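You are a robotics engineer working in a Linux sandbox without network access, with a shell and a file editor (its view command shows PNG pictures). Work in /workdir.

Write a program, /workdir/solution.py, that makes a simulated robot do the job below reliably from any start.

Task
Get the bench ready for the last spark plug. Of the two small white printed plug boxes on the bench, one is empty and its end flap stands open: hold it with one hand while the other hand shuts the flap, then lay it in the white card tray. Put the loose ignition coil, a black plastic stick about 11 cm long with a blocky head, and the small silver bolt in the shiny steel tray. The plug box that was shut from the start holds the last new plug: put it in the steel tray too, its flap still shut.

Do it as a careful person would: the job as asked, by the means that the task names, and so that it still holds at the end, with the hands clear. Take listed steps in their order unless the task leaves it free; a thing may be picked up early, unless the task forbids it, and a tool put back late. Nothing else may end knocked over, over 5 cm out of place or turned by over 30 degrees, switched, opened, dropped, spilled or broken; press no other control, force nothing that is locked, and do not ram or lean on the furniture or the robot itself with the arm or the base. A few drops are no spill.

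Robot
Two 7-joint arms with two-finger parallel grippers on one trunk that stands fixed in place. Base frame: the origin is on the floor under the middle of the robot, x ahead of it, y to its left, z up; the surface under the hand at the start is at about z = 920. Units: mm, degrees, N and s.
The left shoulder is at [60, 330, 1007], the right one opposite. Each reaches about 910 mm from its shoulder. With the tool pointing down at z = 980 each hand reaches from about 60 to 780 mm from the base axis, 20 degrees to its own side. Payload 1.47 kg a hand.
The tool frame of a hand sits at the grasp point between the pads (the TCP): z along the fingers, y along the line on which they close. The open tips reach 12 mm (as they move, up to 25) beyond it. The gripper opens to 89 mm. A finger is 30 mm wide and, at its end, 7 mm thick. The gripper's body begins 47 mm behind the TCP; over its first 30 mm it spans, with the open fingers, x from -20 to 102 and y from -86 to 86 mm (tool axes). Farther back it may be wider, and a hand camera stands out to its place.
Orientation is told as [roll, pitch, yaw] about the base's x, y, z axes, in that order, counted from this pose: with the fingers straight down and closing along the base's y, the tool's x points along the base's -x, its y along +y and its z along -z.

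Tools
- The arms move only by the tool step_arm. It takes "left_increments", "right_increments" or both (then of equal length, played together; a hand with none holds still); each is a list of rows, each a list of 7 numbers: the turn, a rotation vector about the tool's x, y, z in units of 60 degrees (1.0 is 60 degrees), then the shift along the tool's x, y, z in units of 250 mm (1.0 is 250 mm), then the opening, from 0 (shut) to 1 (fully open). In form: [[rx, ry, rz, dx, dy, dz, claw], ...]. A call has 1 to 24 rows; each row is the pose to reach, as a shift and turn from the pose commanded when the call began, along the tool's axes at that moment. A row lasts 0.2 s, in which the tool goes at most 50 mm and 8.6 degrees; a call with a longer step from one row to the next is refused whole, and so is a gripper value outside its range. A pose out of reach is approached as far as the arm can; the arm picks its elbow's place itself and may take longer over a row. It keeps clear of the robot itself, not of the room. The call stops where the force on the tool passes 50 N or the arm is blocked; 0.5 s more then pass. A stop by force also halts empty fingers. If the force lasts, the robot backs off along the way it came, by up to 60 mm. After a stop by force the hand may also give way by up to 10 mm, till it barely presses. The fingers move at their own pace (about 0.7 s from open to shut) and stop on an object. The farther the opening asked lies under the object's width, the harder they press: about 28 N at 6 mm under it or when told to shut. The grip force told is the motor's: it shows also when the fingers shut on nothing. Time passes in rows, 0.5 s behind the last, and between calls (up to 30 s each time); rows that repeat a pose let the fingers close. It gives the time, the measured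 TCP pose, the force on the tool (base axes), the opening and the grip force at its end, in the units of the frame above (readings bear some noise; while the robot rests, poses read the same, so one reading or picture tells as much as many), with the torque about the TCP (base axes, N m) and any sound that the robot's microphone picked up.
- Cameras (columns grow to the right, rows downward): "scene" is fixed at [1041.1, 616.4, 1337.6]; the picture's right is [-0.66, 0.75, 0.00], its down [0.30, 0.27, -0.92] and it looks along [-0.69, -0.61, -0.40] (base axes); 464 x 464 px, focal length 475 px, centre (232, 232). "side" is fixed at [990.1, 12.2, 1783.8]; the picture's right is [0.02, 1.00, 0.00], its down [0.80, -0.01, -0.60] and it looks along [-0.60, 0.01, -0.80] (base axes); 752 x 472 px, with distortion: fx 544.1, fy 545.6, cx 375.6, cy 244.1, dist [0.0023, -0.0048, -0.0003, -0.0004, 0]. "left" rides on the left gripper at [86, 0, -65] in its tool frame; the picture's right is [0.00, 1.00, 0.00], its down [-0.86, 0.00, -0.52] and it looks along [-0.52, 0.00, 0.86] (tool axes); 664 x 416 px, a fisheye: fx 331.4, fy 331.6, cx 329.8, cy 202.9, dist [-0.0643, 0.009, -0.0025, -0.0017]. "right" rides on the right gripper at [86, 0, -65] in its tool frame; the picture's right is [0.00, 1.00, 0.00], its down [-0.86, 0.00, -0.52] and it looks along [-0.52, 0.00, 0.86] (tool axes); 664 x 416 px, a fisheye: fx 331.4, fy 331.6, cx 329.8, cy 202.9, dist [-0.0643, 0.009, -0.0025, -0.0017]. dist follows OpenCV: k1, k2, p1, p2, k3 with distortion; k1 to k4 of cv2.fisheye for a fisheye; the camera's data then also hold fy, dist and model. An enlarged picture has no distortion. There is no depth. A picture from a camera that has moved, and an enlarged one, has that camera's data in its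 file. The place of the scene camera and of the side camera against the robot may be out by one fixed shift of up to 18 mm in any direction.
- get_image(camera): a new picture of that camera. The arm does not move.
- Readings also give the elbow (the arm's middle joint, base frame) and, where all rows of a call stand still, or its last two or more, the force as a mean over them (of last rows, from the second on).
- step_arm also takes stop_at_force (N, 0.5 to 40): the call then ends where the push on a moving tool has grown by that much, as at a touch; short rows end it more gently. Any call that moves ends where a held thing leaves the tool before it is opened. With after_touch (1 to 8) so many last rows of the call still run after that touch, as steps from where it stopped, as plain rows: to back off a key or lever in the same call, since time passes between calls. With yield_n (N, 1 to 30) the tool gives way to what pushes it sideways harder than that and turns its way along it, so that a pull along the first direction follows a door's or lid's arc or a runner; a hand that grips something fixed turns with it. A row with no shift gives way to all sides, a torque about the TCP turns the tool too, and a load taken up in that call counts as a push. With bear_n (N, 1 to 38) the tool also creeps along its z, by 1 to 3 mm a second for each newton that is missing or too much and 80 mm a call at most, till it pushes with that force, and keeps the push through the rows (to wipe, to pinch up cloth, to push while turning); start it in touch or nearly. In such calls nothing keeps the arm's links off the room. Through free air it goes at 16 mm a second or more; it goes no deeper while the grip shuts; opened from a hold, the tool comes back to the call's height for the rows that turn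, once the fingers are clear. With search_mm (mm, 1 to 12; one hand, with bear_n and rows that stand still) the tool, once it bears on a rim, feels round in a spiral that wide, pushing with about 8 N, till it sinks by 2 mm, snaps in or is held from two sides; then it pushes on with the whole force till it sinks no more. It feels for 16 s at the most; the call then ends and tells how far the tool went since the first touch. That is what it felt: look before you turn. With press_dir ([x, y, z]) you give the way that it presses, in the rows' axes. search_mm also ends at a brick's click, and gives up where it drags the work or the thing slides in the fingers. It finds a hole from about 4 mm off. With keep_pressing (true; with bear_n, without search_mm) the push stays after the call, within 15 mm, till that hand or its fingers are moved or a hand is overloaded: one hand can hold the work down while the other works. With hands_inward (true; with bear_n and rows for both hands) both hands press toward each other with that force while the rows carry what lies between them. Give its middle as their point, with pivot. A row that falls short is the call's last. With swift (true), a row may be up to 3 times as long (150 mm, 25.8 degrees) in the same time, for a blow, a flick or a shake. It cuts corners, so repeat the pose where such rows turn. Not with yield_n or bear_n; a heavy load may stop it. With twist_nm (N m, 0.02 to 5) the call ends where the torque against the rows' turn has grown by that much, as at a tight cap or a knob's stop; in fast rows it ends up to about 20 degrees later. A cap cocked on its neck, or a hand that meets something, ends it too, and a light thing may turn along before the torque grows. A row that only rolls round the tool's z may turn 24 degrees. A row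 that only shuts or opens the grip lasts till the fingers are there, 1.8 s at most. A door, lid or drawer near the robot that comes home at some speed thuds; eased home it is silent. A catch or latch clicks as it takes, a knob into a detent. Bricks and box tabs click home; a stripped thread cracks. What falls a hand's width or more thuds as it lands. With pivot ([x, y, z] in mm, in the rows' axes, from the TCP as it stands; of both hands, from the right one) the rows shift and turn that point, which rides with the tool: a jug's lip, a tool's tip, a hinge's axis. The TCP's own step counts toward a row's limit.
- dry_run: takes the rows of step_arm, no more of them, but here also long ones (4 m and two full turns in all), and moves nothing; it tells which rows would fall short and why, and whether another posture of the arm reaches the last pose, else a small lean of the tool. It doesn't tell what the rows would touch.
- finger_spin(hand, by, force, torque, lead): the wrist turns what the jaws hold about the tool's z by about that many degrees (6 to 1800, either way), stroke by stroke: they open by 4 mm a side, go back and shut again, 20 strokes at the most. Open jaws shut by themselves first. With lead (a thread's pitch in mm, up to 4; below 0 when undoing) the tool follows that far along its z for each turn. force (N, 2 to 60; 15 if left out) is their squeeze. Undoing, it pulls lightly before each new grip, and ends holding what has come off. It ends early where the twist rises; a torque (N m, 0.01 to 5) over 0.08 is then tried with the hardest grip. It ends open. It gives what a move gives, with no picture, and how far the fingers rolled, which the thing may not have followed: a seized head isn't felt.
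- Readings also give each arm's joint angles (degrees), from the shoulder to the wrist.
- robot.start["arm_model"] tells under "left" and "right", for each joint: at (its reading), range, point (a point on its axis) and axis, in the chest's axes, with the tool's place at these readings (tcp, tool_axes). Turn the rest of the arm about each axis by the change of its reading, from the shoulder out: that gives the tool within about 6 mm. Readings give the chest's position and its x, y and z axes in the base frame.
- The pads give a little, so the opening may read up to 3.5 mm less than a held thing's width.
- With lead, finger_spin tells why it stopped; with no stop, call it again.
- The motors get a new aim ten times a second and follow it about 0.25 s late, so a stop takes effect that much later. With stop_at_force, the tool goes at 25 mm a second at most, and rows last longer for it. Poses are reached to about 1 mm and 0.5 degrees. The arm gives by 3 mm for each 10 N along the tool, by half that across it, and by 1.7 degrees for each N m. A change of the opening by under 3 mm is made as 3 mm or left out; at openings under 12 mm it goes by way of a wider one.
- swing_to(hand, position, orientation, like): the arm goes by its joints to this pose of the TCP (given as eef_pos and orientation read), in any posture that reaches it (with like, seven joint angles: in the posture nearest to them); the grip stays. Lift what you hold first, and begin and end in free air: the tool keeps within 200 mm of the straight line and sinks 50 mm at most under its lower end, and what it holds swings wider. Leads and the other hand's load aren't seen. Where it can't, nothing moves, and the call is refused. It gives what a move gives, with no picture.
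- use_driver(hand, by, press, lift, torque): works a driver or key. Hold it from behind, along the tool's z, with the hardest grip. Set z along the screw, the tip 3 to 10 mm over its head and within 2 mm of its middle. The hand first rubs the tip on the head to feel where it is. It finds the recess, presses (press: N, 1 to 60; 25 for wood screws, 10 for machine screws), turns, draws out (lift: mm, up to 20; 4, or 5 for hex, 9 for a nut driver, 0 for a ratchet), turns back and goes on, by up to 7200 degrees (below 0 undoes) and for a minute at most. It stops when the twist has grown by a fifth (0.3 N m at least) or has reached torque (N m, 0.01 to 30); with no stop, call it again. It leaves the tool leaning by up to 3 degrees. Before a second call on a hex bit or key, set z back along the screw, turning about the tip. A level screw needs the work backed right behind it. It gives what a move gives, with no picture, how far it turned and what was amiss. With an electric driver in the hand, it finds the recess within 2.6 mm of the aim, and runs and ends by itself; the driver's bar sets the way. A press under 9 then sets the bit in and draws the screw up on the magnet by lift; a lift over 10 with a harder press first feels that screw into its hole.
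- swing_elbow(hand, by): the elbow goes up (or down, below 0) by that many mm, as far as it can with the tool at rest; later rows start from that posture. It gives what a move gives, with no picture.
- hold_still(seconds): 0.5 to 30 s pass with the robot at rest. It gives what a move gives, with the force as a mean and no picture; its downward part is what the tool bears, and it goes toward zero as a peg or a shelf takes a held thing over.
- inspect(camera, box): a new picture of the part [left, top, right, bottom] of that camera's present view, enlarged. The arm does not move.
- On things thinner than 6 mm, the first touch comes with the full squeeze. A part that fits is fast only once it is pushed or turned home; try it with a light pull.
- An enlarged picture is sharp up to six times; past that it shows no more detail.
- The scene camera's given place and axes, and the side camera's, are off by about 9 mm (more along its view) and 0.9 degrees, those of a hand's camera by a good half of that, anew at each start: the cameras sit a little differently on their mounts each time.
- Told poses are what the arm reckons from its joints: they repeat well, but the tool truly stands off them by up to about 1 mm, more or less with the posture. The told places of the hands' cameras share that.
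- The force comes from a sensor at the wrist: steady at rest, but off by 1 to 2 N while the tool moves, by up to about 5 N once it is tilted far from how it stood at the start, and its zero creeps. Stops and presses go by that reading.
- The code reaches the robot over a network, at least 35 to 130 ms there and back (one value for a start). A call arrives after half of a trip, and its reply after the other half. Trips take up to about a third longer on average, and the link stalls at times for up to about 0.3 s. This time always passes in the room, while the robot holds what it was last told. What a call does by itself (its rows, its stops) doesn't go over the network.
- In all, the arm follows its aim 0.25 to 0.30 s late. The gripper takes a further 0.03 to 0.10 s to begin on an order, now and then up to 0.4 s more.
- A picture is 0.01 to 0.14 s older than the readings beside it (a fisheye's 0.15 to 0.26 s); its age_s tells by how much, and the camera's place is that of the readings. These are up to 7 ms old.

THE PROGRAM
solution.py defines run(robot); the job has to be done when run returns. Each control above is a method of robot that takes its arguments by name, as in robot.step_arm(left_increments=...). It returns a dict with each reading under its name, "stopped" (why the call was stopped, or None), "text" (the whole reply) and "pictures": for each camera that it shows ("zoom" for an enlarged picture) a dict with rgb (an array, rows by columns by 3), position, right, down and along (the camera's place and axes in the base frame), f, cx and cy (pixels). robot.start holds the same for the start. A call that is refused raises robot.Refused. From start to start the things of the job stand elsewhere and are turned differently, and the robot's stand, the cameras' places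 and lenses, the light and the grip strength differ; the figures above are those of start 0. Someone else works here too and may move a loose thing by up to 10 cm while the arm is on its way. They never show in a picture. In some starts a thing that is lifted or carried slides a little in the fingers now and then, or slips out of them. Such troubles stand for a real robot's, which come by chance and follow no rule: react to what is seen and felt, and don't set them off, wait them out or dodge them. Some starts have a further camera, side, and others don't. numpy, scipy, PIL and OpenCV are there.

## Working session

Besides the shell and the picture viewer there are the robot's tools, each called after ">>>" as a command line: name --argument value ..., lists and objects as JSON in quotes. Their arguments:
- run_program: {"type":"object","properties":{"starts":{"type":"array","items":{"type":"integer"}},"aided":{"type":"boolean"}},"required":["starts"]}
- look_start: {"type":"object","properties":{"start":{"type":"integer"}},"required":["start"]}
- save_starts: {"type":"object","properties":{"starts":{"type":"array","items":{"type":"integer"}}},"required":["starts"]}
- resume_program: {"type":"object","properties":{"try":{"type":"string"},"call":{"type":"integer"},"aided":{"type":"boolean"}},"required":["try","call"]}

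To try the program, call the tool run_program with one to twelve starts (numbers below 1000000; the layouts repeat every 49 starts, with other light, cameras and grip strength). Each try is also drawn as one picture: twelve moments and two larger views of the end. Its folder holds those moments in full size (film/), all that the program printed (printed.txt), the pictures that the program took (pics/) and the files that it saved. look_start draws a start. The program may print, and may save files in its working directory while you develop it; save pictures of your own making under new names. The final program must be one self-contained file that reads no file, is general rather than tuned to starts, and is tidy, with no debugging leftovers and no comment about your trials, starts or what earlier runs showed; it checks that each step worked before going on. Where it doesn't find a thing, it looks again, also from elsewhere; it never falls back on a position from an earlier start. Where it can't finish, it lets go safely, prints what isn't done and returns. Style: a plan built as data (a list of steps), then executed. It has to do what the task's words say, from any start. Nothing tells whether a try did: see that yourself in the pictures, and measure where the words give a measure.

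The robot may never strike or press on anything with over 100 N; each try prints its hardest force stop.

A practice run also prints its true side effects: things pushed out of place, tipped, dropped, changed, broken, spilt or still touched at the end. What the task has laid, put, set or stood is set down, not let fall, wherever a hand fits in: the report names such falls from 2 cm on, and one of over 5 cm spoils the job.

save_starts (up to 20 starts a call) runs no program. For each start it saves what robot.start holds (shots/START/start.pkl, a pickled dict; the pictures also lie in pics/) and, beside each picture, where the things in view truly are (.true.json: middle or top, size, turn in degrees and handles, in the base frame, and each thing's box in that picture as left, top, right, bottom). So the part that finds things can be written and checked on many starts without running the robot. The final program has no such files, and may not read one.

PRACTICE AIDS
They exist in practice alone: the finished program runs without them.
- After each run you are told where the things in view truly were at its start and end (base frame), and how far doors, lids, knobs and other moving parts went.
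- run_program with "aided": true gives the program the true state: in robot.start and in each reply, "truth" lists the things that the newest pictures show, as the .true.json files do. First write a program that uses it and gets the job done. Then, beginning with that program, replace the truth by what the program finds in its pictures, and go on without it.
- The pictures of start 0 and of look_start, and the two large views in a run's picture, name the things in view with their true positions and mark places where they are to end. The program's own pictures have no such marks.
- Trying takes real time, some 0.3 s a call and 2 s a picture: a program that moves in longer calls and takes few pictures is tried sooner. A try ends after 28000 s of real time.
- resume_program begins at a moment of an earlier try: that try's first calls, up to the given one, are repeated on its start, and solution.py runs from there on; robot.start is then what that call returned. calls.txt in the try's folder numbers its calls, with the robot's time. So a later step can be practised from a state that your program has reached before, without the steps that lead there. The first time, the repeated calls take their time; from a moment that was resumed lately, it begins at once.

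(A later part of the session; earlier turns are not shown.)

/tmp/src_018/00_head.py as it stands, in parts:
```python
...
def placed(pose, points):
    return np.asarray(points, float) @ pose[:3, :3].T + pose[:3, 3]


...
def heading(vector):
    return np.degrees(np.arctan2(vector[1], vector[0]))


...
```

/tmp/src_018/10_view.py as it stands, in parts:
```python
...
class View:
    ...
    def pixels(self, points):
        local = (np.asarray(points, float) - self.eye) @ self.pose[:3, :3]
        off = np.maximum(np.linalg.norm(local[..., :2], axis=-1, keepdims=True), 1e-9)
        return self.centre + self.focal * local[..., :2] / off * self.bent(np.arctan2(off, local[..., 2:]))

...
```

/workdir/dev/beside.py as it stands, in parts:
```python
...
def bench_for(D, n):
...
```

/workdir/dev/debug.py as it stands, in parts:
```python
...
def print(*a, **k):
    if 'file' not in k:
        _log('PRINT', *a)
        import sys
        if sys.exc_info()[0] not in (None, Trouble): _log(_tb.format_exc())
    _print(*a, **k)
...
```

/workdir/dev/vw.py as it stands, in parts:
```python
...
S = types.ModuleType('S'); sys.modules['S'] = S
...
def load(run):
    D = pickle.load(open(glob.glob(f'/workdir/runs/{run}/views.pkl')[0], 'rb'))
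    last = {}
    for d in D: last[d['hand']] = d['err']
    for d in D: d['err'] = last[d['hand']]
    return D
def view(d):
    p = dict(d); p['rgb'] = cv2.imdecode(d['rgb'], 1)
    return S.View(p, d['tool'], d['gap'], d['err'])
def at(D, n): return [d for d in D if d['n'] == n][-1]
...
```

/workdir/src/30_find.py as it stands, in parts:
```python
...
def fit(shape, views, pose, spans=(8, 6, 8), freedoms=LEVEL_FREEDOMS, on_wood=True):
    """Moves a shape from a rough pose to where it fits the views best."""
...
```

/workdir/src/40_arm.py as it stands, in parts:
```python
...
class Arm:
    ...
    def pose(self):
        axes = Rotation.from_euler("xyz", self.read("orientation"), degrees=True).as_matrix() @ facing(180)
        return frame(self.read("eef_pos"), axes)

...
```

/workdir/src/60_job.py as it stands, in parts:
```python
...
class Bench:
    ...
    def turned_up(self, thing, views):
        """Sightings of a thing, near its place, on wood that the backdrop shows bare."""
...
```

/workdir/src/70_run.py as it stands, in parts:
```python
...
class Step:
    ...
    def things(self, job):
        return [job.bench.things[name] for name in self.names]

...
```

```bash
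cd /workdir && dev/L 021_start133 71 84 a; ls runs/021_start133 runs/021_start133/film; python3 dev/vw.py 3 021_start133:71,75,91,124,157,160
```

```text
[ 71 153.8] spot coil M0.87* e0.70 m0.81 in0.97 ar0.03 seen1.00 (697.6,339.7,932.0 h99) true [707, 339, 932] y-82.0 t89 [[0.87, -0.08, -0.12]]  0.7s
[ 71 153.8] grasp coil left along 3 flip 0 lean 0 roll 0 skew -40 open 69 crowd 0.0 onward 0.6 0.7s
[ 72 158.9]    swing l 0 [685.3, 342.2, 1069.7] q [1, 28, -3, 64, 1, 84, 57] gap 88.7 0.0 F [0.1, -0.2, 0]  
[ 73 160.5]    step_ l 3 [696.4, 342.3, 983.5] q [0, 35, -2, 66, 2, 79, 57] gap 68.7 0.0 F [-0.2, -0.4, 0]  
[ 75 161.5] spot coil M0.66* e0.56 m0.86 in0.96 ar0.16 seen0.77 (706.4,337,932.0 h108) true [707, 339, 932] y-82.0 t89 [[0.66, 0.53]]  0.6s
[ 76 163.4]    step_ l 2 [705.4, 340.2, 983.1] q [2, 37, -4, 63, 2, 80, 66] gap 68.7 0.1 F [0.1, 0.1, -0.5]  
[ 77 166.2]    step_ l 11 [706, 339.4, 941.2] q [2, 38, -4, 68, 3, 74, 66] gap 68.7 0.1 F [0.2, 0.1, 0]  
[ 78 169.4]    step_ l 11 [704.8, 340.1, 946.7] q [2, 37, -4, 68, 2, 75, 66] gap 22.8 0.1 F [0, 0.1, -0.1]  
[ 79 170.9]    step_ l 1 [705.3, 339.7, 947.3] q [2, 37, -4, 68, 2, 75, 66] gap 21.1 27.6 F [0.1, 0, 0.1]  
[ 80 172.5]    step_ l 4 [705.2, 339.9, 989.5] q [2, 38, -4, 61, 2, 82, 66] gap 21.1 27.6 F [0, -0.1, -1.9]  
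[ 81 177.2]    step_ l 20 [401, 331.1, 1026.6] q [0, -27, 0, 133, 0, 74, -59] gap 21.1 27.6 F [0.1, 0.2, -1.9]  
[ 83 178.3] spot steel tray M0.78* e0.83 m0.00 in1.00 ar0.27 seen0.77 (423.8,330.9,920.0 h121) true [424, 331, 932] y-59.0 t0 [[0.78]]  0.3s
[ 83 178.3] set_down coil tool (399.9,326.9,950.5 h-59) thing (398.4,329.5,935.5 h-59)
[ 84 179.4]    step_ l 1 [399.7, 327.4, 1026.5] q [0, -27, 0, 133, 0, 74, -58] gap 21.1 28.0 F [-0.1, 0.1, -1.8]  
runs/021_start133:
calls.txt
film
film.png
log.txt
pics
printed.txt
solution.py
views.pkl

runs/021_start133/film:
00_0s.png
01_21s.png
02_33s.png
03_85s.png
04_108s.png
05_130s.png
06_148s.png
07_179s.png
08_212s.png
09_249s.png
10_278s.png
11_320s.png
```

View /tmp/m.png

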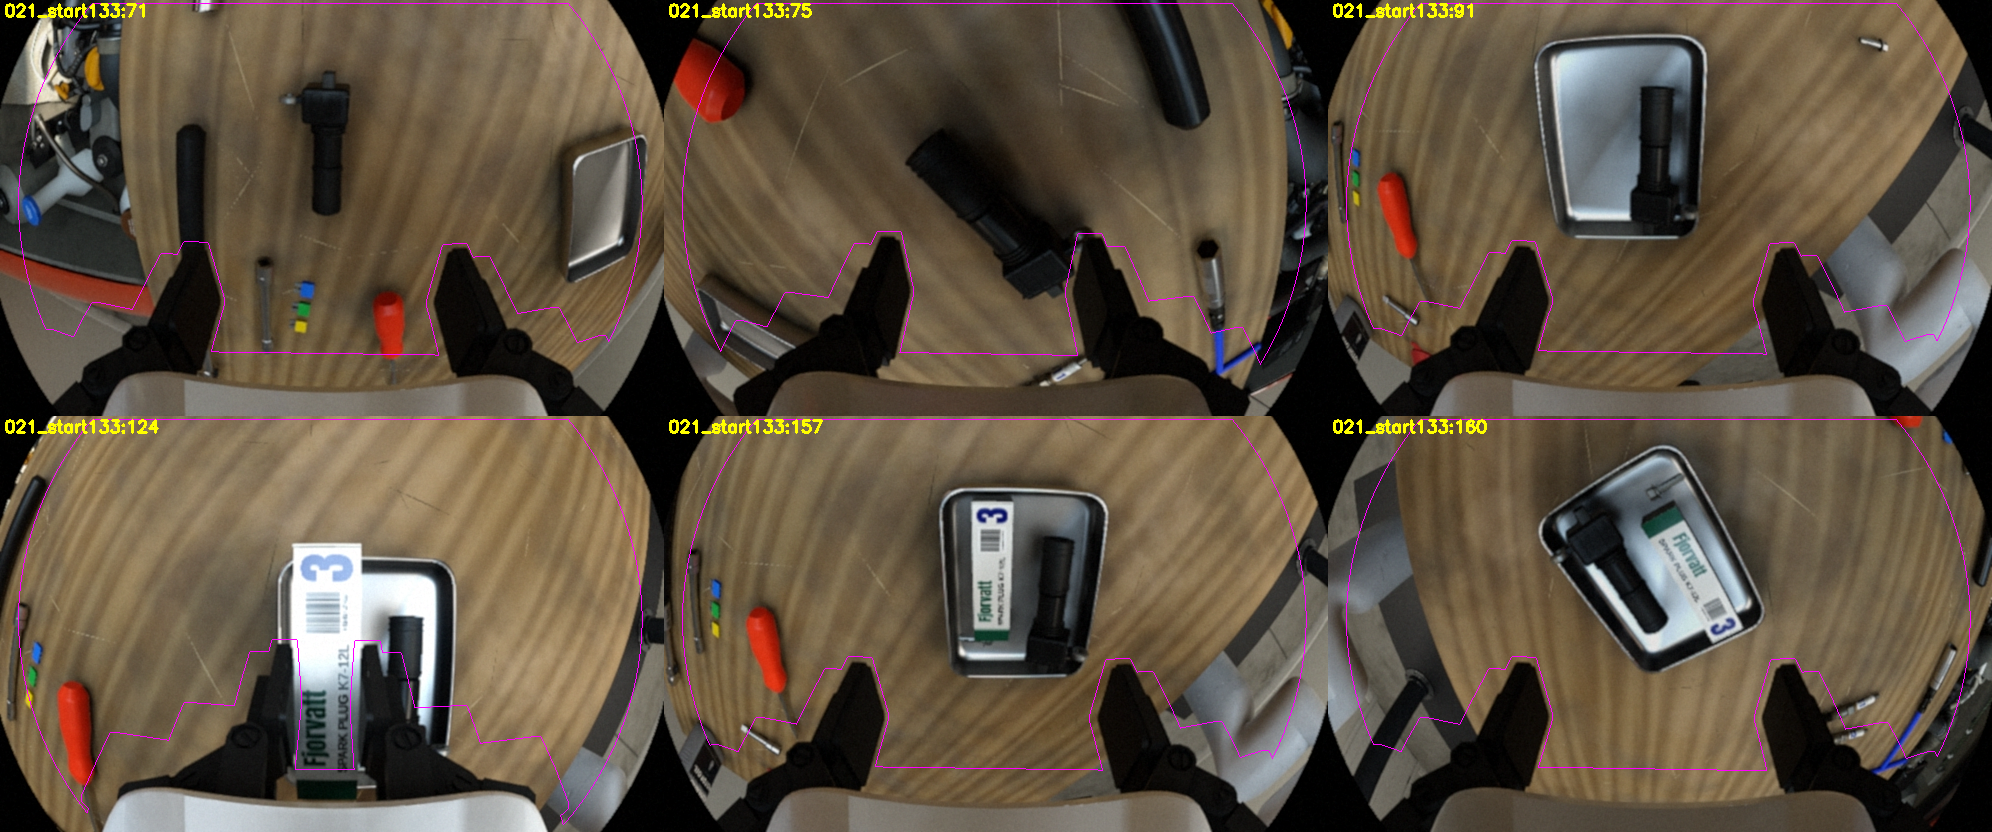

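```bash
cd /workdir && cat src/20_shapes.py src/30_find.py; cat dev/beside.py; cat dev/data.py
```

```text
# ---------------------------------------------------------------- what the things look like

EDGE_TONE = np.float32([0.15, 0.3])


def ramp(values, start, end):
    return np.clip((values - start) / (end - start), 0, 1)


def plain(tone):
    """White, grey or black, as opposed to wood and to strong colours."""
    return ramp(tone[..., 0], 0.07, 0.2) * ramp(tone[..., 0], 1.2, 0.9)


def paper(tone):
    return ramp(tone[..., 0], 0.07, 0.2) * ramp(tone[..., 1], -0.35, 0.15)


def black(tone):
    return plain(tone + np.float32([0.07, 0])) * ramp(tone[..., 1], -0.1, -0.5)


def clutter(tone):
    """Anything but bare wood, which turns warmer in the shade."""
    cool, light = tone[..., 0], tone[..., 1]
    return np.maximum.reduce([ramp(cool, 0.13, 0.27), ramp(cool - 0.3 * light, -0.15, -0.27),
                              ramp(light, -0.9, -1.3) * ramp(cool, -0.15, 0.05)])


def edge(start, end, faces, radius=0.0, spacing=4.0):
    """Samples of an edge: place, direction, the normals of its two faces, and a radius if it is round."""
    start, end = np.array(start, float), np.array(end, float)
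    count = max(int(np.linalg.norm(end - start) / spacing), 1)
    return [np.r_[start + (end - start) * (k + 0.5) / count, unit(end - start), *faces, radius] for k in range(count)]


def cuboid_edges(xs, ys, zs, spacing=4.0):
    spans, samples = (xs, ys, zs), []
    for along, first, second in product(range(3), (0, 1), (0, 1)):
        a, b = (along + 1) % 3, (along + 2) % 3
        ends = np.zeros((2, 3))
        ends[:, along], ends[:, a], ends[:, b] = spans[along], spans[a][first], spans[b][second]
        samples += edge(*ends, (np.eye(3)[a] * (2 * first - 1), np.eye(3)[b] * (2 * second - 1)), 0, spacing)
    return samples


def rod_edges(start, end, radius, spacing=4.0):
    return [sample for side in (Y, -Y) for sample in edge(start * X, end * X, (side, 0 * side), radius, spacing)]


def rim_edges(outline, z):
    samples = []
    for start, end in zip(outline, np.roll(outline, -1, 0)):
        along = np.r_[end - start, 0]
        samples += edge(np.r_[start, z], np.r_[end, z], (Z, unit(np.cross(along, Z))), spacing=6.0)
    return samples


def rounded(half_length, half_width, radius):
    """The outline of a rectangle with round corners, anticlockwise."""
    angles = np.radians([quarter + step for quarter in range(0, 360, 90) for step in (0.1, 30, 60, 89.9)])
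    ways = np.c_[np.cos(angles), np.sin(angles)]
    return np.sign(ways) * (half_length - radius, half_width - radius) + radius * ways


def mirrored_outline(upper):
    """The outline of a thing that is alike on both sides, from the points of one side, tip first."""
    upper = np.array(upper, float)
    return np.r_[upper, upper[::-1] * (1, -1)]


@dataclass(eq=False)
class Shape:
    """What a thing looks like as it lies.

    Its frame is `rest` above what it lies on and `top` under its highest part; the outline shows best at `level`.
    `marks` are pairs of points of which the first is bluer. A sighting counts from the merit `least` on, and
    `wary` weighs the signs that the outline is only part of something larger.
    """
    rest: float
    top: float
    level: float
    outline: np.ndarray
    colour: callable
    edges: list
    least: float
    wary: float
    marks: tuple = ()
    two_ended: bool = True

    def __post_init__(self):
        self.edges = np.array(self.edges)
        self.reach = np.linalg.norm(self.outline, axis=1).max()
        self.length = np.ptp(self.outline[:, 0])
        self.middle = frame((self.outline[:, 0].min() + self.length / 2) * X)
        self.margin = min(9.0, 0.4 * self.reach)
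        self.small = self.reach < 30
        surround = 18.0 if self.small else self.margin
        spots = block((-1, 1), (-1, 1), (0, 0), 0.035) * (self.reach + surround) + Z * self.level
        depth = self.depth(spots)
        self.inner = spots[depth > 0.2 * self.margin]
        ring = spots[(depth < -0.3 * self.margin) & (depth > -surround)]
        beyond = block((0.3 * self.margin, min(0.7 * self.reach, 24)), (-1, 1), (0, 0), 1) * (1, 0.5 * self.margin, 1)
        self.around = [ring[ring[:, 1] > 0], ring[ring[:, 1] < 0],
                       (self.outline[:, 0].max(), 0, self.level) + beyond,
                       (self.outline[:, 0].min(), 0, self.level) - beyond]
        rim = np.concatenate([np.linspace(a, b, int(np.linalg.norm(b - a) / 6) + 1, endpoint=False)
                              for a, b in zip(self.outline, np.roll(self.outline, -1, 0))])
        self.body = np.concatenate([np.c_[rim, np.full(len(rim), z)] for z in (-self.rest, self.top)])

    def depth(self, points):
        """How far inside the outline points lie, seen from above; negative outside."""
        start, run = self.outline, np.roll(self.outline, -1, 0) - self.outline
        offset = np.asarray(points)[..., None, :2] - start
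        along = np.clip((offset * run).sum(-1) / (run * run).sum(-1), 0, 1)
        distance = np.linalg.norm(offset - along[..., None] * run, axis=-1).min(-1)
        crossing = (offset[..., 1] < 0) != (offset[..., 1] < run[:, 1])
        side = (offset[..., 0] * run[:, 1] - offset[..., 1] * run[:, 0]) * run[:, 1] < 0
        return np.where((crossing & side).sum(-1) % 2, distance, -distance)


BOX_WIDTH = 25
HINGE = np.array([51.0, 0.0, 12.5])
FLAP_LENGTH = 25.0
FLAP_OPEN = 130.0


def on_flap(angle, along, across=0.0):
    """A point of the flap in the box's frame; the flap hangs from the hinge at 0 and is level at 90."""
    return HINGE + along * np.array([np.sin(np.radians(angle)), 0, -np.cos(np.radians(angle))]) + across * Y


def flap_edges(angle):
    corners = [on_flap(angle, along, across) for along, across in
               ((2, -12.5), (FLAP_LENGTH, -12.5), (FLAP_LENGTH, 12.5), (2, 12.5))]
    return [sample for a, b in zip(corners, corners[1:]) for sample in edge(a, b, (Z, 0 * Z), spacing=2.5)]


def flap_face(angle):
    return np.array([on_flap(angle, along, across) for along, across in product((10, 14, 18, 22), (-9, -3, 3, 9))])


def box_shape(flap=None):
    """A plug box with a green band at its far end and a blue digit by its flap, which is shut or at an angle."""
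    band = block((-48.5, -42), (-9, 9), (12.5, 12.5), 6.5)
    digit = block((44.5, 44.5), (-8, 9), (12.5, 12.5), 3.5)
    marks = np.r_[band, digit], np.r_[block((-38, -37.5), (-9, 9), (12.5, 12.5), 6.5), digit - 8 * X]
    edges = cuboid_edges((-50, 50.5), (-12.5, 12.5), (-12.5, 12.5)) + edge((-40, -12, 12.5), (-40, 12, 12.5), (Z, Z))
    end = 50.5 if flap is None else on_flap(flap, FLAP_LENGTH)[0]
    shape = Shape(12.5, 12.5, 12.5, mirrored_outline([(end, 12.5), (-50, 12.5)]), paper,
                  edges + ([] if flap is None else flap_edges(flap)), 0.44, 0.4, marks)
    if flap is not None:
        shape.body = np.r_[shape.body, [on_flap(flap, FLAP_LENGTH, y) for y in (-12.5, 12.5)]]
    return shape


def coil_shape(side):
    """The coil, whose mounting tab sticks out to one side (1 or -1) of its head."""
    plain_side = [(54, 10.5), (-17, 10.5), (-17, 15), (-43, 15), (-43, 5), (-54, 5)]
    tab_side = plain_side[:3] + [(-31, 15), (-31, 33), (-38, 33), (-38, 15)] + plain_side[3:]
    outline = np.r_[np.array(tab_side) * (1, side), np.array(plain_side[::-1]) * (1, -side)]
    edges = (cuboid_edges((-43, -17), (-15, 15), (-12, 12)) + rod_edges(-12, 52, 10.7, 3.0)
             + cuboid_edges((-53, -46), (-5, 5), (-4, 4)) + edge((55, -7, 0), (55, 7, 0), (X, 0 * X), spacing=2.0))
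    tab = block((-36, -33), (22 * side, 30 * side), (2, 2), 3)
    return Shape(12.0, 13.0, 2.0, outline, black, edges, 0.58, 0.6, (tab, tab * (1, -1, 1)))


BOXES = SHUT_BOX, OPEN_BOX = box_shape(), box_shape(FLAP_OPEN)
COILS = coil_shape(1), coil_shape(-1)
BOLT = Shape(4.5, 7.0, 0.0, mirrored_outline([(13.5, 3), (-7, 3), (-7, 5.5), (-14.5, 4.5)]), plain,
             rod_edges(-6, 13, 3.0, 2.0) + rod_edges(-14, -10, 4.5, 1.3) + rod_edges(-9, -7.5, 5.9, 0.7)
             + edge((13.8, -2, 0), (13.8, 2, 0), (X, 0 * X), spacing=1.0)
             + edge((-14.7, -3, 0), (-14.7, 3, 0), (-X, 0 * X), spacing=1.5), 0.42, 1.2)
CARD_TRAY = Shape(0.0, 30.0, 30.0, rounded(70, 45, 1), plain, cuboid_edges((-70, 70), (-45, 45), (0, 30), 7.0),
                  0.36, 0.3, two_ended=False)
STEEL_TRAY = Shape(0.0, 25.0, 24.5, rounded(74.5, 54.5, 16), plain,
                   rim_edges(rounded(74.5, 54.5, 16), 24.5) + rim_edges(rounded(72, 52, 13.5), 24.5),
                   0.48, 0.2, two_ended=False)


# ---------------------------------------------------------------- finding things

@dataclass
class Sighting:
    """A shape fitted to pictures, and how well each kind of evidence bears it out (0 to 1)."""
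    shape: Shape
    pose: np.ndarray
    edges: float
    seen: float
    marks: float
    inner: float
    around: float

    @property
    def match(self):
        return self.edges + 0.25 * self.marks

    @property
    def merit(self):
        return self.match - 0.5 * (1 - self.inner) - self.shape.wary * self.around

    @property
    def in_view(self):
        return self.seen > (0.7 if self.shape.small else 0.3)

    @property
    def sure(self):
        return self.in_view and self.merit >= self.shape.least

    @property
    def fair(self):
        """Whether it would be sure but for what lies close by or hides part of it."""
        return self.seen > 0.3 and self.merit + 0.8 * self.shape.wary * self.around >= self.shape.least


def best_views(views, point, count=4):
    """The views that show the most detail at a point."""
    near = np.r_[[point], point + 25 * X[None], point - 25 * X[None], point + 25 * Y[None], point - 25 * Y[None]]
    merit = [view.detail(point) * view.shows(near).mean() ** 2 for view in views]
    return [views[k] for k in np.argsort(merit)[::-1][:count] if merit[k] > 0.15 * max(merit)]


def edge_pairs(edges, eye, spread):
    """Points just to either side of the edges that can be seen from a place, with a weight for each pair."""
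    place, along, first, second, radius = np.split(edges, [3, 6, 9, 12], axis=1)
    ray = unit(eye - place)
    across = unit(np.cross(along, ray))
    across *= np.where(((first + second) * across).sum(1, keepdims=True) < 0, -1, 1)
    facing = ((first * ray).sum(1) > 0.05).astype(int) + ((second * ray).sum(1) > 0.05)
    weight = np.where(second.any(1), np.choose(facing, (0, 1, 0.6)), 1)
    middle, shown = place + radius * across, weight > 0
    return (middle - spread * across)[shown], (middle + spread * across)[shown], weight[shown]


def tones_at(view, poses, points):
    """The tones at points of a thing for each of its possible poses, and whether the view shows them."""
    pixels = view.pixels(points @ poses[:, :3, :3].transpose(0, 2, 1) + poses[:, None, :3, 3])
    return sample(view.tone, pixels), sample(view.clear, pixels) > 0.99


def edge_evidence(edges, views, poses, spread):
    """For each pose, how clearly the edges show; and the share of them that is in view."""
    total, shown, possible = np.zeros(len(poses)), np.zeros(len(poses)), 1e-9
    middle = poses[len(poses) // 2]
    for view in views:
        grain = np.linalg.norm(view.eye - middle[:3, 3]) / view.focal[0]
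        inner, outer, weight = edge_pairs(edges, placed(inverse(middle), view.eye), max(spread, 1.3 * grain))
        (a, shows_a), (b, shows_b) = tones_at(view, poses, inner), tones_at(view, poses, outer)
        contrast = (((a - b) / EDGE_TONE) ** 2).sum(-1) ** 0.75
        weight = weight / grain
        total += (shows_a * shows_b * contrast / (1 + contrast)) @ weight
        shown += (shows_a * shows_b) @ weight
        possible += weight.sum()
    return total / np.maximum(shown, 0.35 * possible), shown / possible


def mark_evidence(shape, views, poses):
    """For each pose, how clearly the shape's print shows where it should."""
    if not shape.marks or not views:
        return np.zeros(len(poses))
    values = []
    for view in views:
        (ink, shows_ink), (blank, shows_blank) = (tones_at(view, poses, points) for points in shape.marks)
        values.append((np.tanh((ink[..., 0] - blank[..., 0]) / 0.35) * shows_ink * shows_blank).mean(1))
    return np.mean(values, 0)


def colour_evidence(colour, views, pose, points):
    """The share of a thing's points that show a colour."""
    total, weight = 0.0, 1e-9
    for view in views:
        tone, shows = tones_at(view, pose[None], points)
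        total += (colour(tone) * shows).sum() * view.detail(pose[:3, 3])
        weight += max(shows.sum(), 0.3 * len(points)) * view.detail(pose[:3, 3])
    return total / weight


def surround_evidence(shape, views, pose):
    """How much there is but wood beyond a shape's outline, at its ends or along its sides; the unseen counts a bit."""
    beside = [view.without(placed(pose, shape.body), 1.0) for view in views]
    shares = [colour_evidence(clutter, beside, pose, points)
              + 0.3 * (1 - np.any([view.shows(placed(pose, points)) for view in views], 0).mean())
              for points in shape.around]
    return np.sqrt(np.mean(np.square(shares)))


def run_on_evidence(shape, views, pose):
    """How clearly a shape's edges run on beyond one of its ends, as those of a shaft or a tray's wall do."""
    beyond = np.array([pose @ frame(side * shape.length * X) for side in (1, -1)])
    return edge_evidence(shape.edges, views, beyond, 1.2)[0].max() ** 2


def variations(pose, freedoms, spans, counts):
    """Poses on a grid around one; freedoms 0 to 2 are shifts along its axes, 3 to 5 turns about them."""
    steps = np.zeros((int(np.prod(counts)), 6))
    steps[:, freedoms] = list(product(*(np.linspace(-s, s, n) if n > 1 else [0] for s, n in zip(spans, counts))))
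    moves = np.tile(np.eye(4), (len(steps), 1, 1))
    moves[:, :3, :3], moves[:, :3, 3] = Rotation.from_rotvec(steps[:, 3:], degrees=True).as_matrix(), steps[:, :3]
    return pose @ moves


LEVEL_FREEDOMS, HELD_FREEDOMS = [0, 1, 5], [0, 2, 4]


def fit(shape, views, pose, spans=(8, 6, 8), freedoms=LEVEL_FREEDOMS, on_wood=True):
    """Moves a shape from a rough pose to where it fits the views best."""
    spans = np.array(spans, float)
    counts = 2 * np.clip(np.ceil(spans / (2, 2, 3)), 2, 7).astype(int) + 1
    for _ in range(4):
        poses = variations(pose, freedoms, spans, counts)
        steps = 2 * spans / (counts - 1)
        merit = edge_evidence(shape.edges, views, poses, steps[:2].max())[0]
        merit += 0.25 * mark_evidence(shape, views, poses) - 0.001 * np.linalg.norm(poses - pose, axis=(1, 2))
        pose = poses[np.argmax(merit)]
        spans, counts = steps * 0.9, np.array([5, 5, 5])
    return judge(shape, views, pose, on_wood)


def judge(shape, views, pose, on_wood=True):
    edges, seen = edge_evidence(shape.edges, views, pose[None], 1.2)
    return Sighting(shape, pose, edges[0], seen[0], mark_evidence(shape, views, pose[None])[0],
                    colour_evidence(shape.colour, views, pose, shape.inner),
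                    run_on_evidence(shape, views, pose) + (surround_evidence(shape, views, pose) if on_wood else 0))


def overview(views, sheet, z, colour):
    """All views merged on a level plane: a colour's share, and edges as vectors of twice their direction."""
    total = np.zeros((sheet.rows, sheet.columns, 3), np.float32)
    weights = np.full((sheet.rows, sheet.columns, 1), 1e-4, np.float32)
    for view in views:
        tone, valid = view.flat(sheet, z, blurred(view.tone, 0.8))
        dy, dx = np.gradient(tone / EDGE_TONE * (2.5 / sheet.cell), axis=(0, 1))
        xx, yy, xy = (dx * dx).sum(-1), (dy * dy).sum(-1), (dx * dy).sum(-1)
        weight = (valid * view.detail(sheet.points(z)) ** 2)[..., None].astype(np.float32)
        total += weight * np.dstack([colour(tone), (xx - yy) / (1 + xx + yy), 2 * xy / (1 + xx + yy)])
        weights += weight
    return total / weights


def template(shape, yaw, cell):
    """What a shape that is turned by yaw looks like in an overview."""
    size = 2 * int((shape.reach + shape.margin) / cell + 2) + 1
    outline = shape.outline @ turn(Z, yaw)[:2, :2].T / cell + size // 2
    corners = np.round(16 * outline).astype(np.int32)
    body = cv2.fillPoly(np.zeros((size, size), np.uint8), [corners], 1, shift=4)
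    ring = (cv2.distanceTransform(1 - body, cv2.DIST_L2, 3) * cell < shape.margin) & (body == 0)
    lines = np.zeros((size, size, 3), np.float32)
    for start, end in zip(corners, np.roll(corners, -1, 0)):
        double = 2 * np.radians(heading(end - start))
        cv2.line(lines, start.tolist(), end.tolist(), (1.0, -np.cos(double), -np.sin(double)), 1, shift=4)
    lines /= lines[..., 0].sum()
    lines[..., 0] = 0.7 * (body / body.sum() - ring / ring.sum())
    return lines


def likely_poses(shape, views, sheet, floor, count):
    """The rough poses at which an overview looks most like the shape, each with its score."""
    layers = cv2.split(overview(views, sheet, floor + shape.rest + shape.level, shape.colour))
    yaws = np.arange(0, 360 if shape.two_ended else 180, 15 if shape.small else 7.5)
    best, best_yaw = np.full(layers[0].shape, -1, np.float32), np.zeros(layers[0].shape)
    for yaw in yaws:
        kernels = cv2.split(template(shape, yaw, sheet.cell))
        score = sum(cv2.filter2D(a, -1, b, borderType=cv2.BORDER_CONSTANT) for a, b in zip(layers, kernels))
        best_yaw[score > best] = yaw
        best = np.maximum(best, score)
    for _ in range(count):
        _, score, _, (column, row) = cv2.minMaxLoc(best)
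        if score < 0.3:
            break
        pose = lying(*sheet.point(column, row, floor + shape.rest), best_yaw[row, column])
        yield score, pose
        outline = sheet.cells(placed(pose, np.c_[shape.outline, 0 * shape.outline[:, 0]])).astype(np.int32)
        cv2.fillPoly(best, [outline], -1)
        cv2.polylines(best, [outline], True, -1, int(8 / sheet.cell))


def search(shapes, views, sheet, count, allowed, floor=BENCH):
    """Sightings on a sheet of a thing that has one of these shapes, the best first."""
    first, on_wood, candidates, sightings = shapes[0], floor == BENCH, [], []
    for score, pose in likely_poses(first, views, sheet, floor, int(count * (300 / first.reach))):
        near = best_views(views, pose[:3, 3])
        if near and allowed(pose):
            candidates.append((score - first.wary * judge(first, near, pose, on_wood).around, pose, near))
    turns, spans = (0, 180) if first.two_ended else (0,), (22, 5, 7) if first in BOXES else (8, 6, 8)
    for _, pose, near in sorted(candidates, key=lambda candidate: -candidate[0])[:count]:
        fits = [fit(shape, near, pose @ first.middle @ lying(0, 0, 0, yaw) @ inverse(shape.middle), spans,
                    on_wood=on_wood) for shape, yaw in product(shapes, turns)]
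        sightings.append(max(fits, key=lambda sighting: sighting.merit))
    return sorted(sightings, key=lambda sighting: -sighting.merit)


def flap_evidence(views, pose, angles=(FLAP_OPEN,)):
    """How clearly a box's flap shows at the likeliest of these angles."""
    views = [view.without(placed(pose, SHUT_BOX.body), 0.5) for view in views]
    return max(np.sqrt(edge_evidence(np.array(flap_edges(angle)), views, pose[None], 1.5)[0][0]
                       * colour_evidence(plain, views, pose, flap_face(angle))) for angle in angles)


def mouth_evidence(view, pose):
    """How clearly a box's flap end shows as a hole, much darker than the card of its top."""
    end, top = block((50.5, 50.5), (-7, 7), (-7, 7)), block((10, 48), (-10, 10), (12.5, 12.5))
    end, top = (tones_at(view, pose[None], points)[0][..., 1] for points in (end, top))
    return ramp(np.percentile(top, 75) - np.median(end), 0.8, 2.0)


def shine_evidence(views, pose):
    """How widely the lightness within a tray spreads: steel mirrors both the lamps and the dark of the room."""
    spreads = []
    for view in views:
        tone, shows = tones_at(view, pose[None], CARD_TRAY.inner)
        if shows.mean() > 0.2:
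            spreads.append(np.ptp(np.percentile(tone[shows][:, 1], (5, 90))))
    return np.mean(spreads or 0.0)


def true_shape(sighting, views):
    """Tells apart things of much the same outline: the boxes by the flap, the trays by the shine."""
    views = best_views(views, sighting.pose[:3, 3])
    if sighting.shape in BOXES:
        return OPEN_BOX if flap_evidence(views, sighting.pose) > 0.5 else SHUT_BOX
    if sighting.shape is STEEL_TRAY and shine_evidence(views, sighting.pose) < 0.62:
        return CARD_TRAY
    return sighting.shape


def bench_outline(views):
    """The outline of the wooden top, in cells of the work area."""
    wood = overview(views, WORK_AREA, BENCH, lambda tone: 1 - clutter(tone))[..., 0] > 0.5
    wood = cv2.morphologyEx(wood.astype(np.uint8), cv2.MORPH_OPEN, np.ones((11, 11), np.uint8))
    patches = cv2.findContours(wood, cv2.RETR_EXTERNAL, cv2.CHAIN_APPROX_SIMPLE)[0]
    if not patches:
        raise Trouble("the bench's top is not to be seen")
    return cv2.convexHull(max(patches, key=cv2.contourArea))


@dataclass
class Room:
    """How far each cell of a sheet lies from the nearest thing in the way; negative within it."""
    sheet: Sheet
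    distances: np.ndarray

    @classmethod
    def seen(cls, views, sheet):
        layers = overview(views, sheet, BENCH + 10, clutter)
        taken = ((layers[..., 0] > 0.5) | (np.linalg.norm(layers[..., 1:], axis=-1) > 0.15)).astype(np.uint8)
        taken = cv2.morphologyEx(taken, cv2.MORPH_CLOSE, np.ones((int(12 / sheet.cell) | 1,) * 2, np.uint8))
        taken = cv2.morphologyEx(taken, cv2.MORPH_OPEN, np.ones((3, 3), np.uint8))
        outside, inside = (np.minimum(cv2.distanceTransform(m, cv2.DIST_L2, 5), 99) for m in (1 - taken, taken))
        return cls(sheet, (outside - inside) * sheet.cell)

    def at(self, points):
        return sample(self.distances.astype(np.float32), self.sheet.cells(points))


import sys; sys.path.insert(0,'/workdir/dev')
from vw import *
def bench_for(D, n):
    class A: pass
    arms=[]
    for s in (-1,1):
        a=A(); a.shoulder=np.array([60,330*s,1007.]); a.load=None; arms.append(a)
    b=S.Bench(arms)
    sv=[view(d) for d in D if d['tag']=='look over the bench' and d['n']>0]
    first=[d for d in D if d['tag']!='look over the bench' and d['n']>0][0]
    def setk(d):
        for name,(pose,k,op) in d['known'].items():
            t=b.things[name]; t.pose=pose; t.shape=S.OPEN_BOX if op else (S.SHUT_BOX if 'box' in name else t.shapes[k]); t.confirmed=True
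    setk(first); b.outline=S.bench_outline(sv); b.backdrop=b.leave_out(sv,b.lying_things())
    return b,setk
if __name__=='__main__':
    run=sys.argv[1]; D=load(run); ns=[int(x) for x in sys.argv[2].split(',')]
    b,setk=bench_for(D,ns[0]); t=b.things['bolt']; t.fell_at=np.eye(4)
    def show(g): return f"M{g.merit:.2f} e{g.edges:.2f} in{g.inner:.2f} ar{g.around:.2f} seen{g.seen:.2f} {g.pose[:3,3]} h{S.heading(g.pose[:3,0]):.0f} fair {g.fair} bare {b.was_bare(t,g.pose)}"
    _s=S.search
    def srch(*a,**k):
        r=_s(*a,**k)
        for g in r: print('    ',show(g))
        return r
    S.search=srch
    for group in [[n] for n in ns]+[ns[1:]]:
        setk(at(D,min(d['n'] for d in D if d['n']>group[-1]) if False else group[-1]))
        print(group, at(D,group[-1])['truth']['coil bolt']['centre'])
        r=b.turned_up(t,[view(at(D,n)) for n in group]); print('  ->',len(r))
import pickle,glob,cv2,numpy as np,re
def load(f):
    D=pickle.load(open(f,'rb'))
    for d in D: d['rgb']=cv2.imdecode(d['rgb'],1)
    return D
def files(): 
    return {int(re.search(r'start(\d+)',f).group(1)):f for f in sorted(glob.glob('/workdir/runs/*/data.pkl'))}
```

```bash
cd /workdir && cat dev/vw.py | head -40; cat > dev/still.py <<'E'
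import sys; sys.path.insert(0,'/workdir/dev')
from beside import *
run=sys.argv[1]; D=load(run); n=int(sys.argv[2]); name=sys.argv[3]
b,setk=bench_for(D,n); d=at(D,n); setk(d); t=b.things[name]
def show(g): return f"M{g.merit:.2f} match{g.match:.2f} e{g.edges:.2f} m{g.marks:.2f} in{g.inner:.2f} ar{g.around:.2f} seen{g.seen:.2f} {g.pose[:3,3]} h{S.heading(g.pose[:3,0]):.0f} shape {t.shapes.index(g.shape) if g.shape in t.shapes else '?'}"
v=[view(d)]
print('known',t.pose[:3,3],S.heading(t.pose[:3,0]),t.shapes.index(t.shape))
print('still',show(S.fit(t.shape,v,t.pose,(6,6,7))))
for g in b.turned_up(t,v): print('up',show(g))
E
python3 dev/still.py 021_start133 75 coil
```

```text
"""helpers to load the views of a run"""
import pickle, glob, sys, cv2, numpy as np
src = ''.join(open(f).read() for f in sorted(glob.glob('/workdir/src/*.py')))
import types
S = types.ModuleType('S'); sys.modules['S'] = S
exec(compile(src, 'src', 'exec'), S.__dict__)
np.set_printoptions(precision=2, suppress=True, linewidth=200)
def load(run):
    D = pickle.load(open(glob.glob(f'/workdir/runs/{run}/views.pkl')[0], 'rb'))
    last = {}
    for d in D: last[d['hand']] = d['err']
    for d in D: d['err'] = last[d['hand']]
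    return D
def view(d):
    p = dict(d); p['rgb'] = cv2.imdecode(d['rgb'], 1)
    return S.View(p, d['tool'], d['gap'], d['err'])
def at(D, n): return [d for d in D if d['n'] == n][-1]
def bgr(v, mask=False):
    im = np.ascontiguousarray(v.rgb[..., ::-1]).astype(np.uint8)
    if mask:
        cs = cv2.findContours((v.clear > .5).astype(np.uint8), cv2.RETR_LIST, cv2.CHAIN_APPROX_NONE)[0]
        cv2.drawContours(im, cs, -1, (255, 0, 255), 1)
    return im
def dots(im, v, pts, c=(0, 0, 255), r=1):
    for u in v.pixels(pts): cv2.circle(im, (int(round(u[0])), int(round(u[1]))), r, c, -1) if r else im.__setitem__((int(np.clip(u[1],0,im.shape[0]-1)), int(np.clip(u[0],0,im.shape[1]-1))), c)
def mont(ims, cols, out, scale=1):
    h = max(i.shape[0] for i in ims); w = max(i.shape[1] for i in ims)
    ims = [cv2.copyMakeBorder(i if i.ndim == 3 else cv2.cvtColor(i, cv2.COLOR_GRAY2BGR), 0, h - i.shape[0], 0, w - i.shape[1], 0) for i in ims]
    while len(ims) % cols: ims.append(np.zeros_like(ims[0]))
    m = np.vstack([np.hstack(ims[k:k + cols]) for k in range(0, len(ims), cols)])
    cv2.imwrite(out, cv2.resize(m, None, fx=scale, fy=scale, interpolation=cv2.INTER_AREA if scale < 1 else cv2.INTER_CUBIC))
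def label(im, t): cv2.putText(im, str(t), (4, 16), 0, .55, (0, 255, 255), 2); return im
if __name__ == '__main__':
    ims = []
    for a in sys.argv[2:]:
        run, ns = a.split(':'); D = load(run)
        for n in ns.split(','): ims.append(label(bgr(view(at(D, int(n))), True), f'{run}:{n}'))
    mont(ims, int(sys.argv[1]), '/tmp/m.png')
known [697.55 339.73 932.  ] 98.96666666666668 1
still M0.54 match0.63 e0.63 m0.00 in0.99 ar0.14 seen0.89 [700.18 335.89 932.  ] h99 shape 1
up M0.66 match0.77 e0.56 m0.86 in0.96 ar0.16 seen0.77 [706.38 337.03 932.  ] h108 shape 0
up M0.53 match0.66 e0.44 m0.87 in0.94 ar0.16 seen0.80 [707.52 341.71 932.  ] h109 shape 0
```

```bash
cd /workdir && cat >> dev/still.py <<'E'
im=bgr(v[0],True); k=3
im=cv2.resize(im,None,fx=k,fy=k,interpolation=cv2.INTER_CUBIC); im=np.clip(im.astype(float)**0.7*6,0,255).astype(np.uint8)
def draw(shape,pose,c):
    pts=v[0].pixels(S.placed(pose,np.c_[shape.outline,np.full(len(shape.outline),shape.level)]))*k
    cv2.polylines(im,[pts.astype(np.int32)],True,c,1)
draw(t.shape,t.pose,(0,255,0))
g=S.fit(t.shape,v,t.pose,(6,6,7)); draw(g.shape,g.pose,(255,255,0))
for g in b.turned_up(t,v)[:1]: draw(g.shape,g.pose,(0,0,255))
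c=(v[0].pixels(t.pose[None,:3,3])[0]*k).astype(int)
cv2.imwrite('/tmp/m.png',im[max(c[1]-450,0):c[1]+450,max(c[0]-600,0):c[0]+600])
E
python3 dev/still.py 021_start133 75 coil
```

```text
known [697.55 339.73 932.  ] 98.96666666666668 1
still M0.54 match0.63 e0.63 m0.00 in0.99 ar0.14 seen0.89 [700.18 335.89 932.  ] h99 shape 1
up M0.66 match0.77 e0.56 m0.86 in0.96 ar0.16 seen0.77 [706.38 337.03 932.  ] h108 shape 0
up M0.53 match0.66 e0.44 m0.87 in0.94 ar0.16 seen0.80 [707.52 341.71 932.  ] h109 shape 0
```

View /tmp/m.png

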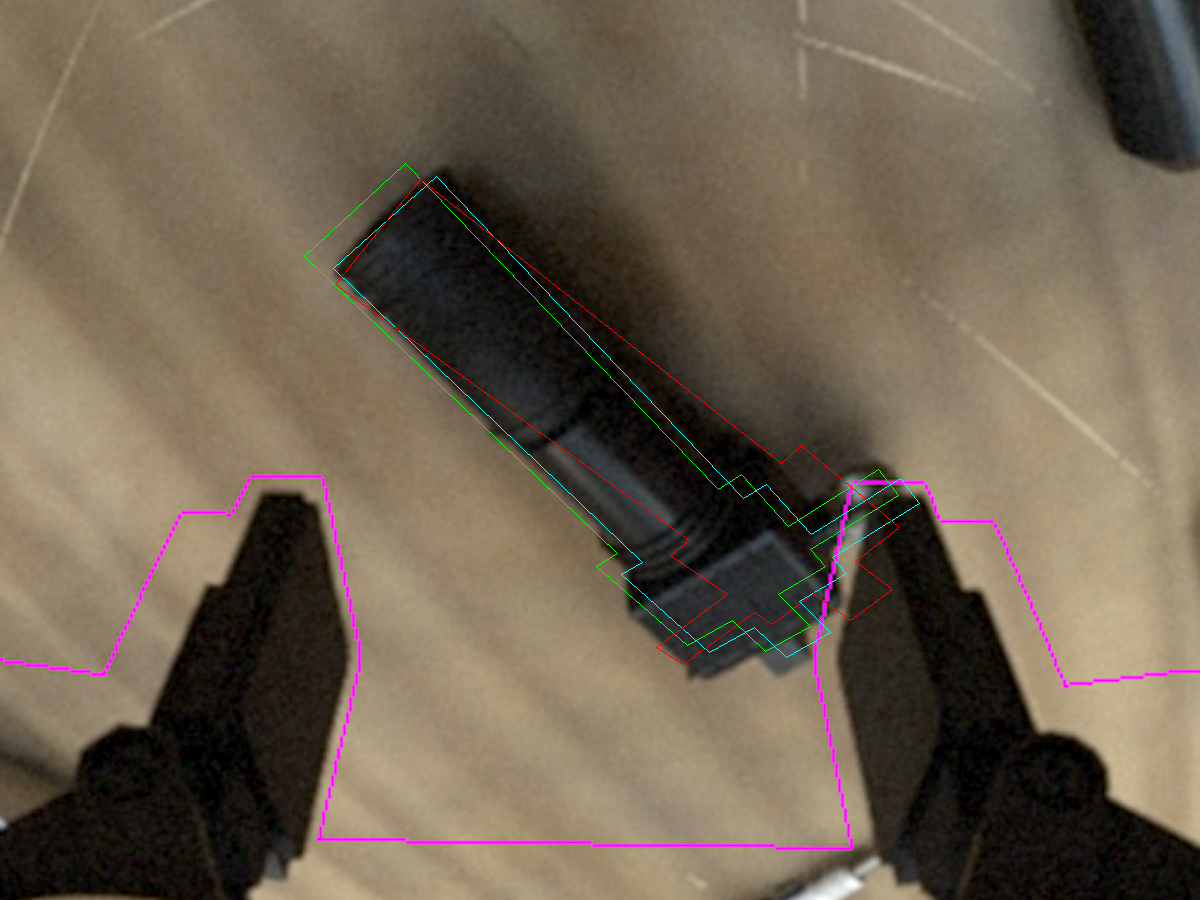

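```bash
cd /workdir && cat dev/plantest.py | head -50; dev/L 021_start133 66 72 a; dev/L 021_start137 | grep -B12 -A14 "cannot reach"
```

```text
exec(open('/workdir/dev/ev.py').read().split("if __name__")[0])
class FakeRobot:
    Refused=RuntimeError
    def __init__(s,st): s.start=st
def room_truth(job,T,sheet,skip):
    m=np.zeros((sheet.rows,sheet.columns),np.uint8)
    for n,t in T.items():
        if n in NAMES or 'flap' in n or not('size' in t or 'corners' in t): continue
        if 'corners' in t: P=np.array(t['corners'])
        else:
            sz=sorted(t['size'])[::-1]; P=placed(lying(*t['centre'],t['yaw']),[(a*sz[0]/2,b*sz[1]/2,0) for a,b in((1,1),(1,-1),(-1,-1),(-1,1))])
        cv2.fillPoly(m,[sheet.cells(P).astype(np.int32)],1)
    for t in job.bench.things.values():
        if t is not skip: cv2.fillPoly(m,[sheet.cells(placed(t.pose,np.c_[t.shape.outline,t.shape.outline[:,0]*0])).astype(np.int32)],1)
    m[:,:max(0,int((job.bench.things['bolt'].x0-105-sheet.x)/sheet.cell))]=1
    o,i=(np.minimum(cv2.distanceTransform(x,cv2.DIST_L2,5),99) for x in(1-m,m)); return Room(sheet,(o-i)*sheet.cell)
TN={'empty box':'number 1 plug box','full box':'number 3 plug box','coil':'ignition coil','bolt':'coil bolt','card tray':'white card tray','steel tray':'steel parts tray'}
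for s in map(int,sys.argv[1:]):
    st=pickle.load(open(f'/workdir/shots/{s}/start.pkl','rb')); job=Job(FakeRobot(st)); T=start_truth(s)
    for n,t in job.bench.things.items():
        t.shape=t.shapes[-1]; t.pose=tpose(T,TN[n]); t.pose[2,3]=BENCH+t.shape.rest
    job.bench.things['bolt'].x0=job.bench.things['bolt'].pose[0,3]
    out=[f'{s:2d}']; t0=time.time()
    for n,tr in(('empty box','card tray'),('coil','steel tray'),('bolt','steel tray'),('full box','steel tray')):
        t,tray=job.bench.things[n],job.bench.things[tr]; o=n[:5]+':'
        for leg in range(4):
            site=Site.in_tray(t,tray)
            on=(lambda a,h: a.strain(flap_work_pose(a,h))+site.best(a,h)[0] if frees_flap(h) else np.inf) if n=='empty box' else (lambda a,h: site.best(a,h)[0])
            room=room_truth(job,T,Sheet.around(t.pose[:3,3],150,1.5),t)
            try: g=best_grasp(job.arms,t,room,on)
            except Trouble as e: o+=' FAIL'; break
            h=g.held(); c=on(g.arm,h)
            o+=f" {g.arm.name[0]}{g.along}"+''.join(f'{k}{v}' for k,v in(('L',g.lean),('R',g.roll),('S',g.skew),('p',16-g.play),('!',round(g.crowding(room)))) if v)+f'({c:.0f})'
            if c<t.detour+3:
                t.pose=site.best(g.arm,h)[1]@h; tray.contents.append(t)
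                if s%6==0: o+=str(placed(inverse(tray.pose),t.pose[:3,3])[:2].round())
                break
            c,p=Site.on_bench(t,room_truth(job,T,WORK_AREA,t),g.arm,job.nearest_arm(t if n=="empty box" else tray),[]).best(g.arm,h)
            if p is None: o+=' NOSPOT'; break
            t.pose=p@h; t.detour*=3; o+=f' >{c:.0f}>'
        out.append(o.ljust(34 if 'box' in n else 18))
    print(*out,f'{time.time()-t0:.0f}s',flush=True)
[ 66 144.2] spot card tray M0.73* e0.76 m0.00 in0.99 ar0.08 seen1.00 (317.4,-271.6,920.0 h101) true [318, -271, 935] y-79.0 t0 [[0.73, -0.12]] ['empty box'] 0.3s
[ 66 144.2] spot empty box M0.73* e0.56 m0.81 in0.96 ar0.04 seen1.00 (317.5,-271.4,936.0 h101) true [317, -269, 936] y101.0 t0 [[-0.4, -0.42]]  0.6s
[ 66 144.2] ===== put the coil in the steel tray
[ 66 144.2] grasp coil left along 3 flip 180 lean 0 roll 0 skew 0 open 37 crowd 0.0 onward 0.6 0.3s
[ 67 148.3]    swing r 0 [330.2, -499.7, 1220.1] q [-32, -23, 0, 97, 0, 106, -2] gap 88.7 0.1 F [0, -0.3, 0.1]  
[ 68 150.4]    step_ l 1 [329.7, 500.2, 1220] q [-32, -23, 0, 97, 0, 106, -2] gap 88.7 0.0 F [0.1, -0.2, -0.2]  
[ 69 152.8]    swing l 0 [684.8, 341.7, 1069.9] q [-2, 28, 1, 64, 0, 83, -82] gap 88.7 0.1 F [-0.2, -0.1, -0.3]  
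[ 71 153.8] spot coil M0.87* e0.70 m0.81 in0.97 ar0.03 seen1.00 (697.6,339.7,932.0 h99) true [707, 339, 932] y-82.0 t89 [[0.87, -0.08, -0.12]]  0.7s
[ 71 153.8] grasp coil left along 3 flip 0 lean 0 roll 0 skew -40 open 69 crowd 0.0 onward 0.6 0.7s
[ 72 158.9]    swing l 0 [685.3, 342.2, 1069.7] q [1, 28, -3, 64, 1, 84, 57] gap 88.7 0.0 F [0.1, -0.2, 0]  
[ 32  48.7] flap 0.07 [(130, [646, -256, 945]), (0, [700, -151, 945])]
[ 32  48.7] flap 0.74 [(130, [646, -256, 945]), (0, [700, -151, 945])]
[ 32  48.7] identify empty box M0.73* e0.61 m0.58 in0.95 ar0.01 seen0.93 (686.1,-284.4,932.5 h145) true [687, -285, 932] y145.0 t0 [[0.82, 0.73, 0.37, 0.03, -0.14]] 3.5s
[ 32  48.7] flap 0.07 [(130, [646, -256, 945]), (0, [700, -151, 945])]
[ 32  48.7] identify full box M0.82* e0.69 m0.69 in0.97 ar0.06 seen1.00 (698.7,-99.5,932.5 h-90) true [700, -100, 932] y-90.0 t0 [[0.82, 0.37, 0.03, -0.14, -0.16]] 3.5s
[ 32  48.7] identify coil M0.82* e0.68 m0.70 in0.98 ar0.04 seen0.90 (747.4,387.2,932.0 h99) true [757, 389, 932] y-82.0 t89 [[0.82, 0.35, 0.35, 0.26, 0.11]] 2.5s
[ 32  48.7] identify bolt M0.65* e0.66 m0.00 in1.00 ar0.02 seen1.00 (355,203.1,924.5 h31) true [355, 203, 925] y-90.0 t81 [[0.65, 0.19, 0.01, -0.07, -0.24]] 1.4s
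[ 32  48.7] ===== shut the flap of the empty box
[ 32  48.7] grasp empty box right along -28 flip 180 lean 0 roll 0 skew 0 open 41 crowd 0.0 onward 1.0 0.1s
[ 35  69.7] spot empty box M0.93* e0.73 m0.90 in0.97 ar0.02 seen1.00 (686.7,-285,932.5 h145) true [687, -285, 932] y145.0 t0 [[0.93, 0.47, 0.04]]  0.7s
[ 35  69.7] grasp empty box right along -28 flip 180 lean 0 roll 0 skew 0 open 41 crowd 0.0 onward 1.0 0.1s
[ 38  73.8] spot empty box M0.90* e0.78 m0.90 in0.93 ar0.18 seen1.00 (686.9,-285,932.5 h145) true [687, -285, 932] y145.0 t0 [[0.9, 0.53, 0.41]]  0.7s
[ 44  87.4] PRINT Trying to shut the flap of the empty box: the left hand cannot reach [ 489.   43. 1125.].
[ 44  87.4] ===== shut the flap of the empty box
[ 48  92.6] held empty box nominal 0.39 (449.5,-35.2,1024.0 h90 pitch15 roll-0) fit 0.86 M0.71* e0.78 m0.35 in0.73 ar0.04 seen0.38 (449.5,-38.2,1025.3 h90 pitch14 roll-0) TAKEN true [450, -36, 1025] y90.0 t15
[ 55 109.3] mouth 0.00 [(14.5, [450, 9, 1050]), (-0, [451, 7, 1049])]
[ 55 109.3] ===== lay the empty box in the card tray
[ 59 117.6] spot card tray M0.58* e0.65 m0.00 in1.00 ar0.24 seen0.65 (310.9,10.6,920.0 h85) true [311, 11, 935] y-95.0 t0 [[0.58, 0.12]]  0.4s
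[ 59 117.6] set_down empty box tool (312.9,36.2,948.1 h85 pitch-1 roll-0) thing (310.9,10.6,936.0 h-95)
[ 67 131.9] spot card tray M0.67* e0.71 m0.00 in0.99 ar0.09 seen1.00 (311,11.1,920.0 h85) true [311, 11, 935] y-95.0 t0 [[0.67, -0.03, -0.12]] ['empty box'] 0.4s
[ 67 131.9] spot empty box M0.58* e0.57 m0.33 in0.85 ar0.01 seen1.00 (310.7,10.7,936.0 h-94) true [311, 7, 936] y-95.0 t0 [[-0.02, -0.21, -0.23]]  0.6s
[ 67 131.9] ===== put the coil in the steel tray
[ 67 131.9] grasp coil left along 3 flip 0 lean 0 roll -8 skew 0 open 37 crowd 0.0 onward 0.6 0.3s
[ 72 142] spot coil M0.74* e0.68 m0.75 in0.76 ar0.01 seen1.00 (748.6,385.3,932.0 h99) true [757, 389, 932] y-82.0 t89 [[0.74, -0.17]]  0.6s
[ 72 142] grasp coil left along 3 flip 0 lean 0 roll -8 skew 0 open 37 crowd 0.0 onward 0.6 0.2s
[ 75 145.2] spot coil M0.59* e0.70 m0.16 in0.76 ar0.05 seen1.00 (748.5,386.2,932.0 h99) true [757, 389, 932] y-82.0 t89 [[0.55, 0.41, -0.02]]  0.6s
[ 83 159.8] spot steel tray M0.78* e0.83 m0.00 in1.00 ar0.24 seen0.71 (551.9,361.4,920.0 h125) true [552, 363, 932] y125.0 t0 [[0.78, 0.23, -0.12]]  0.3s
```

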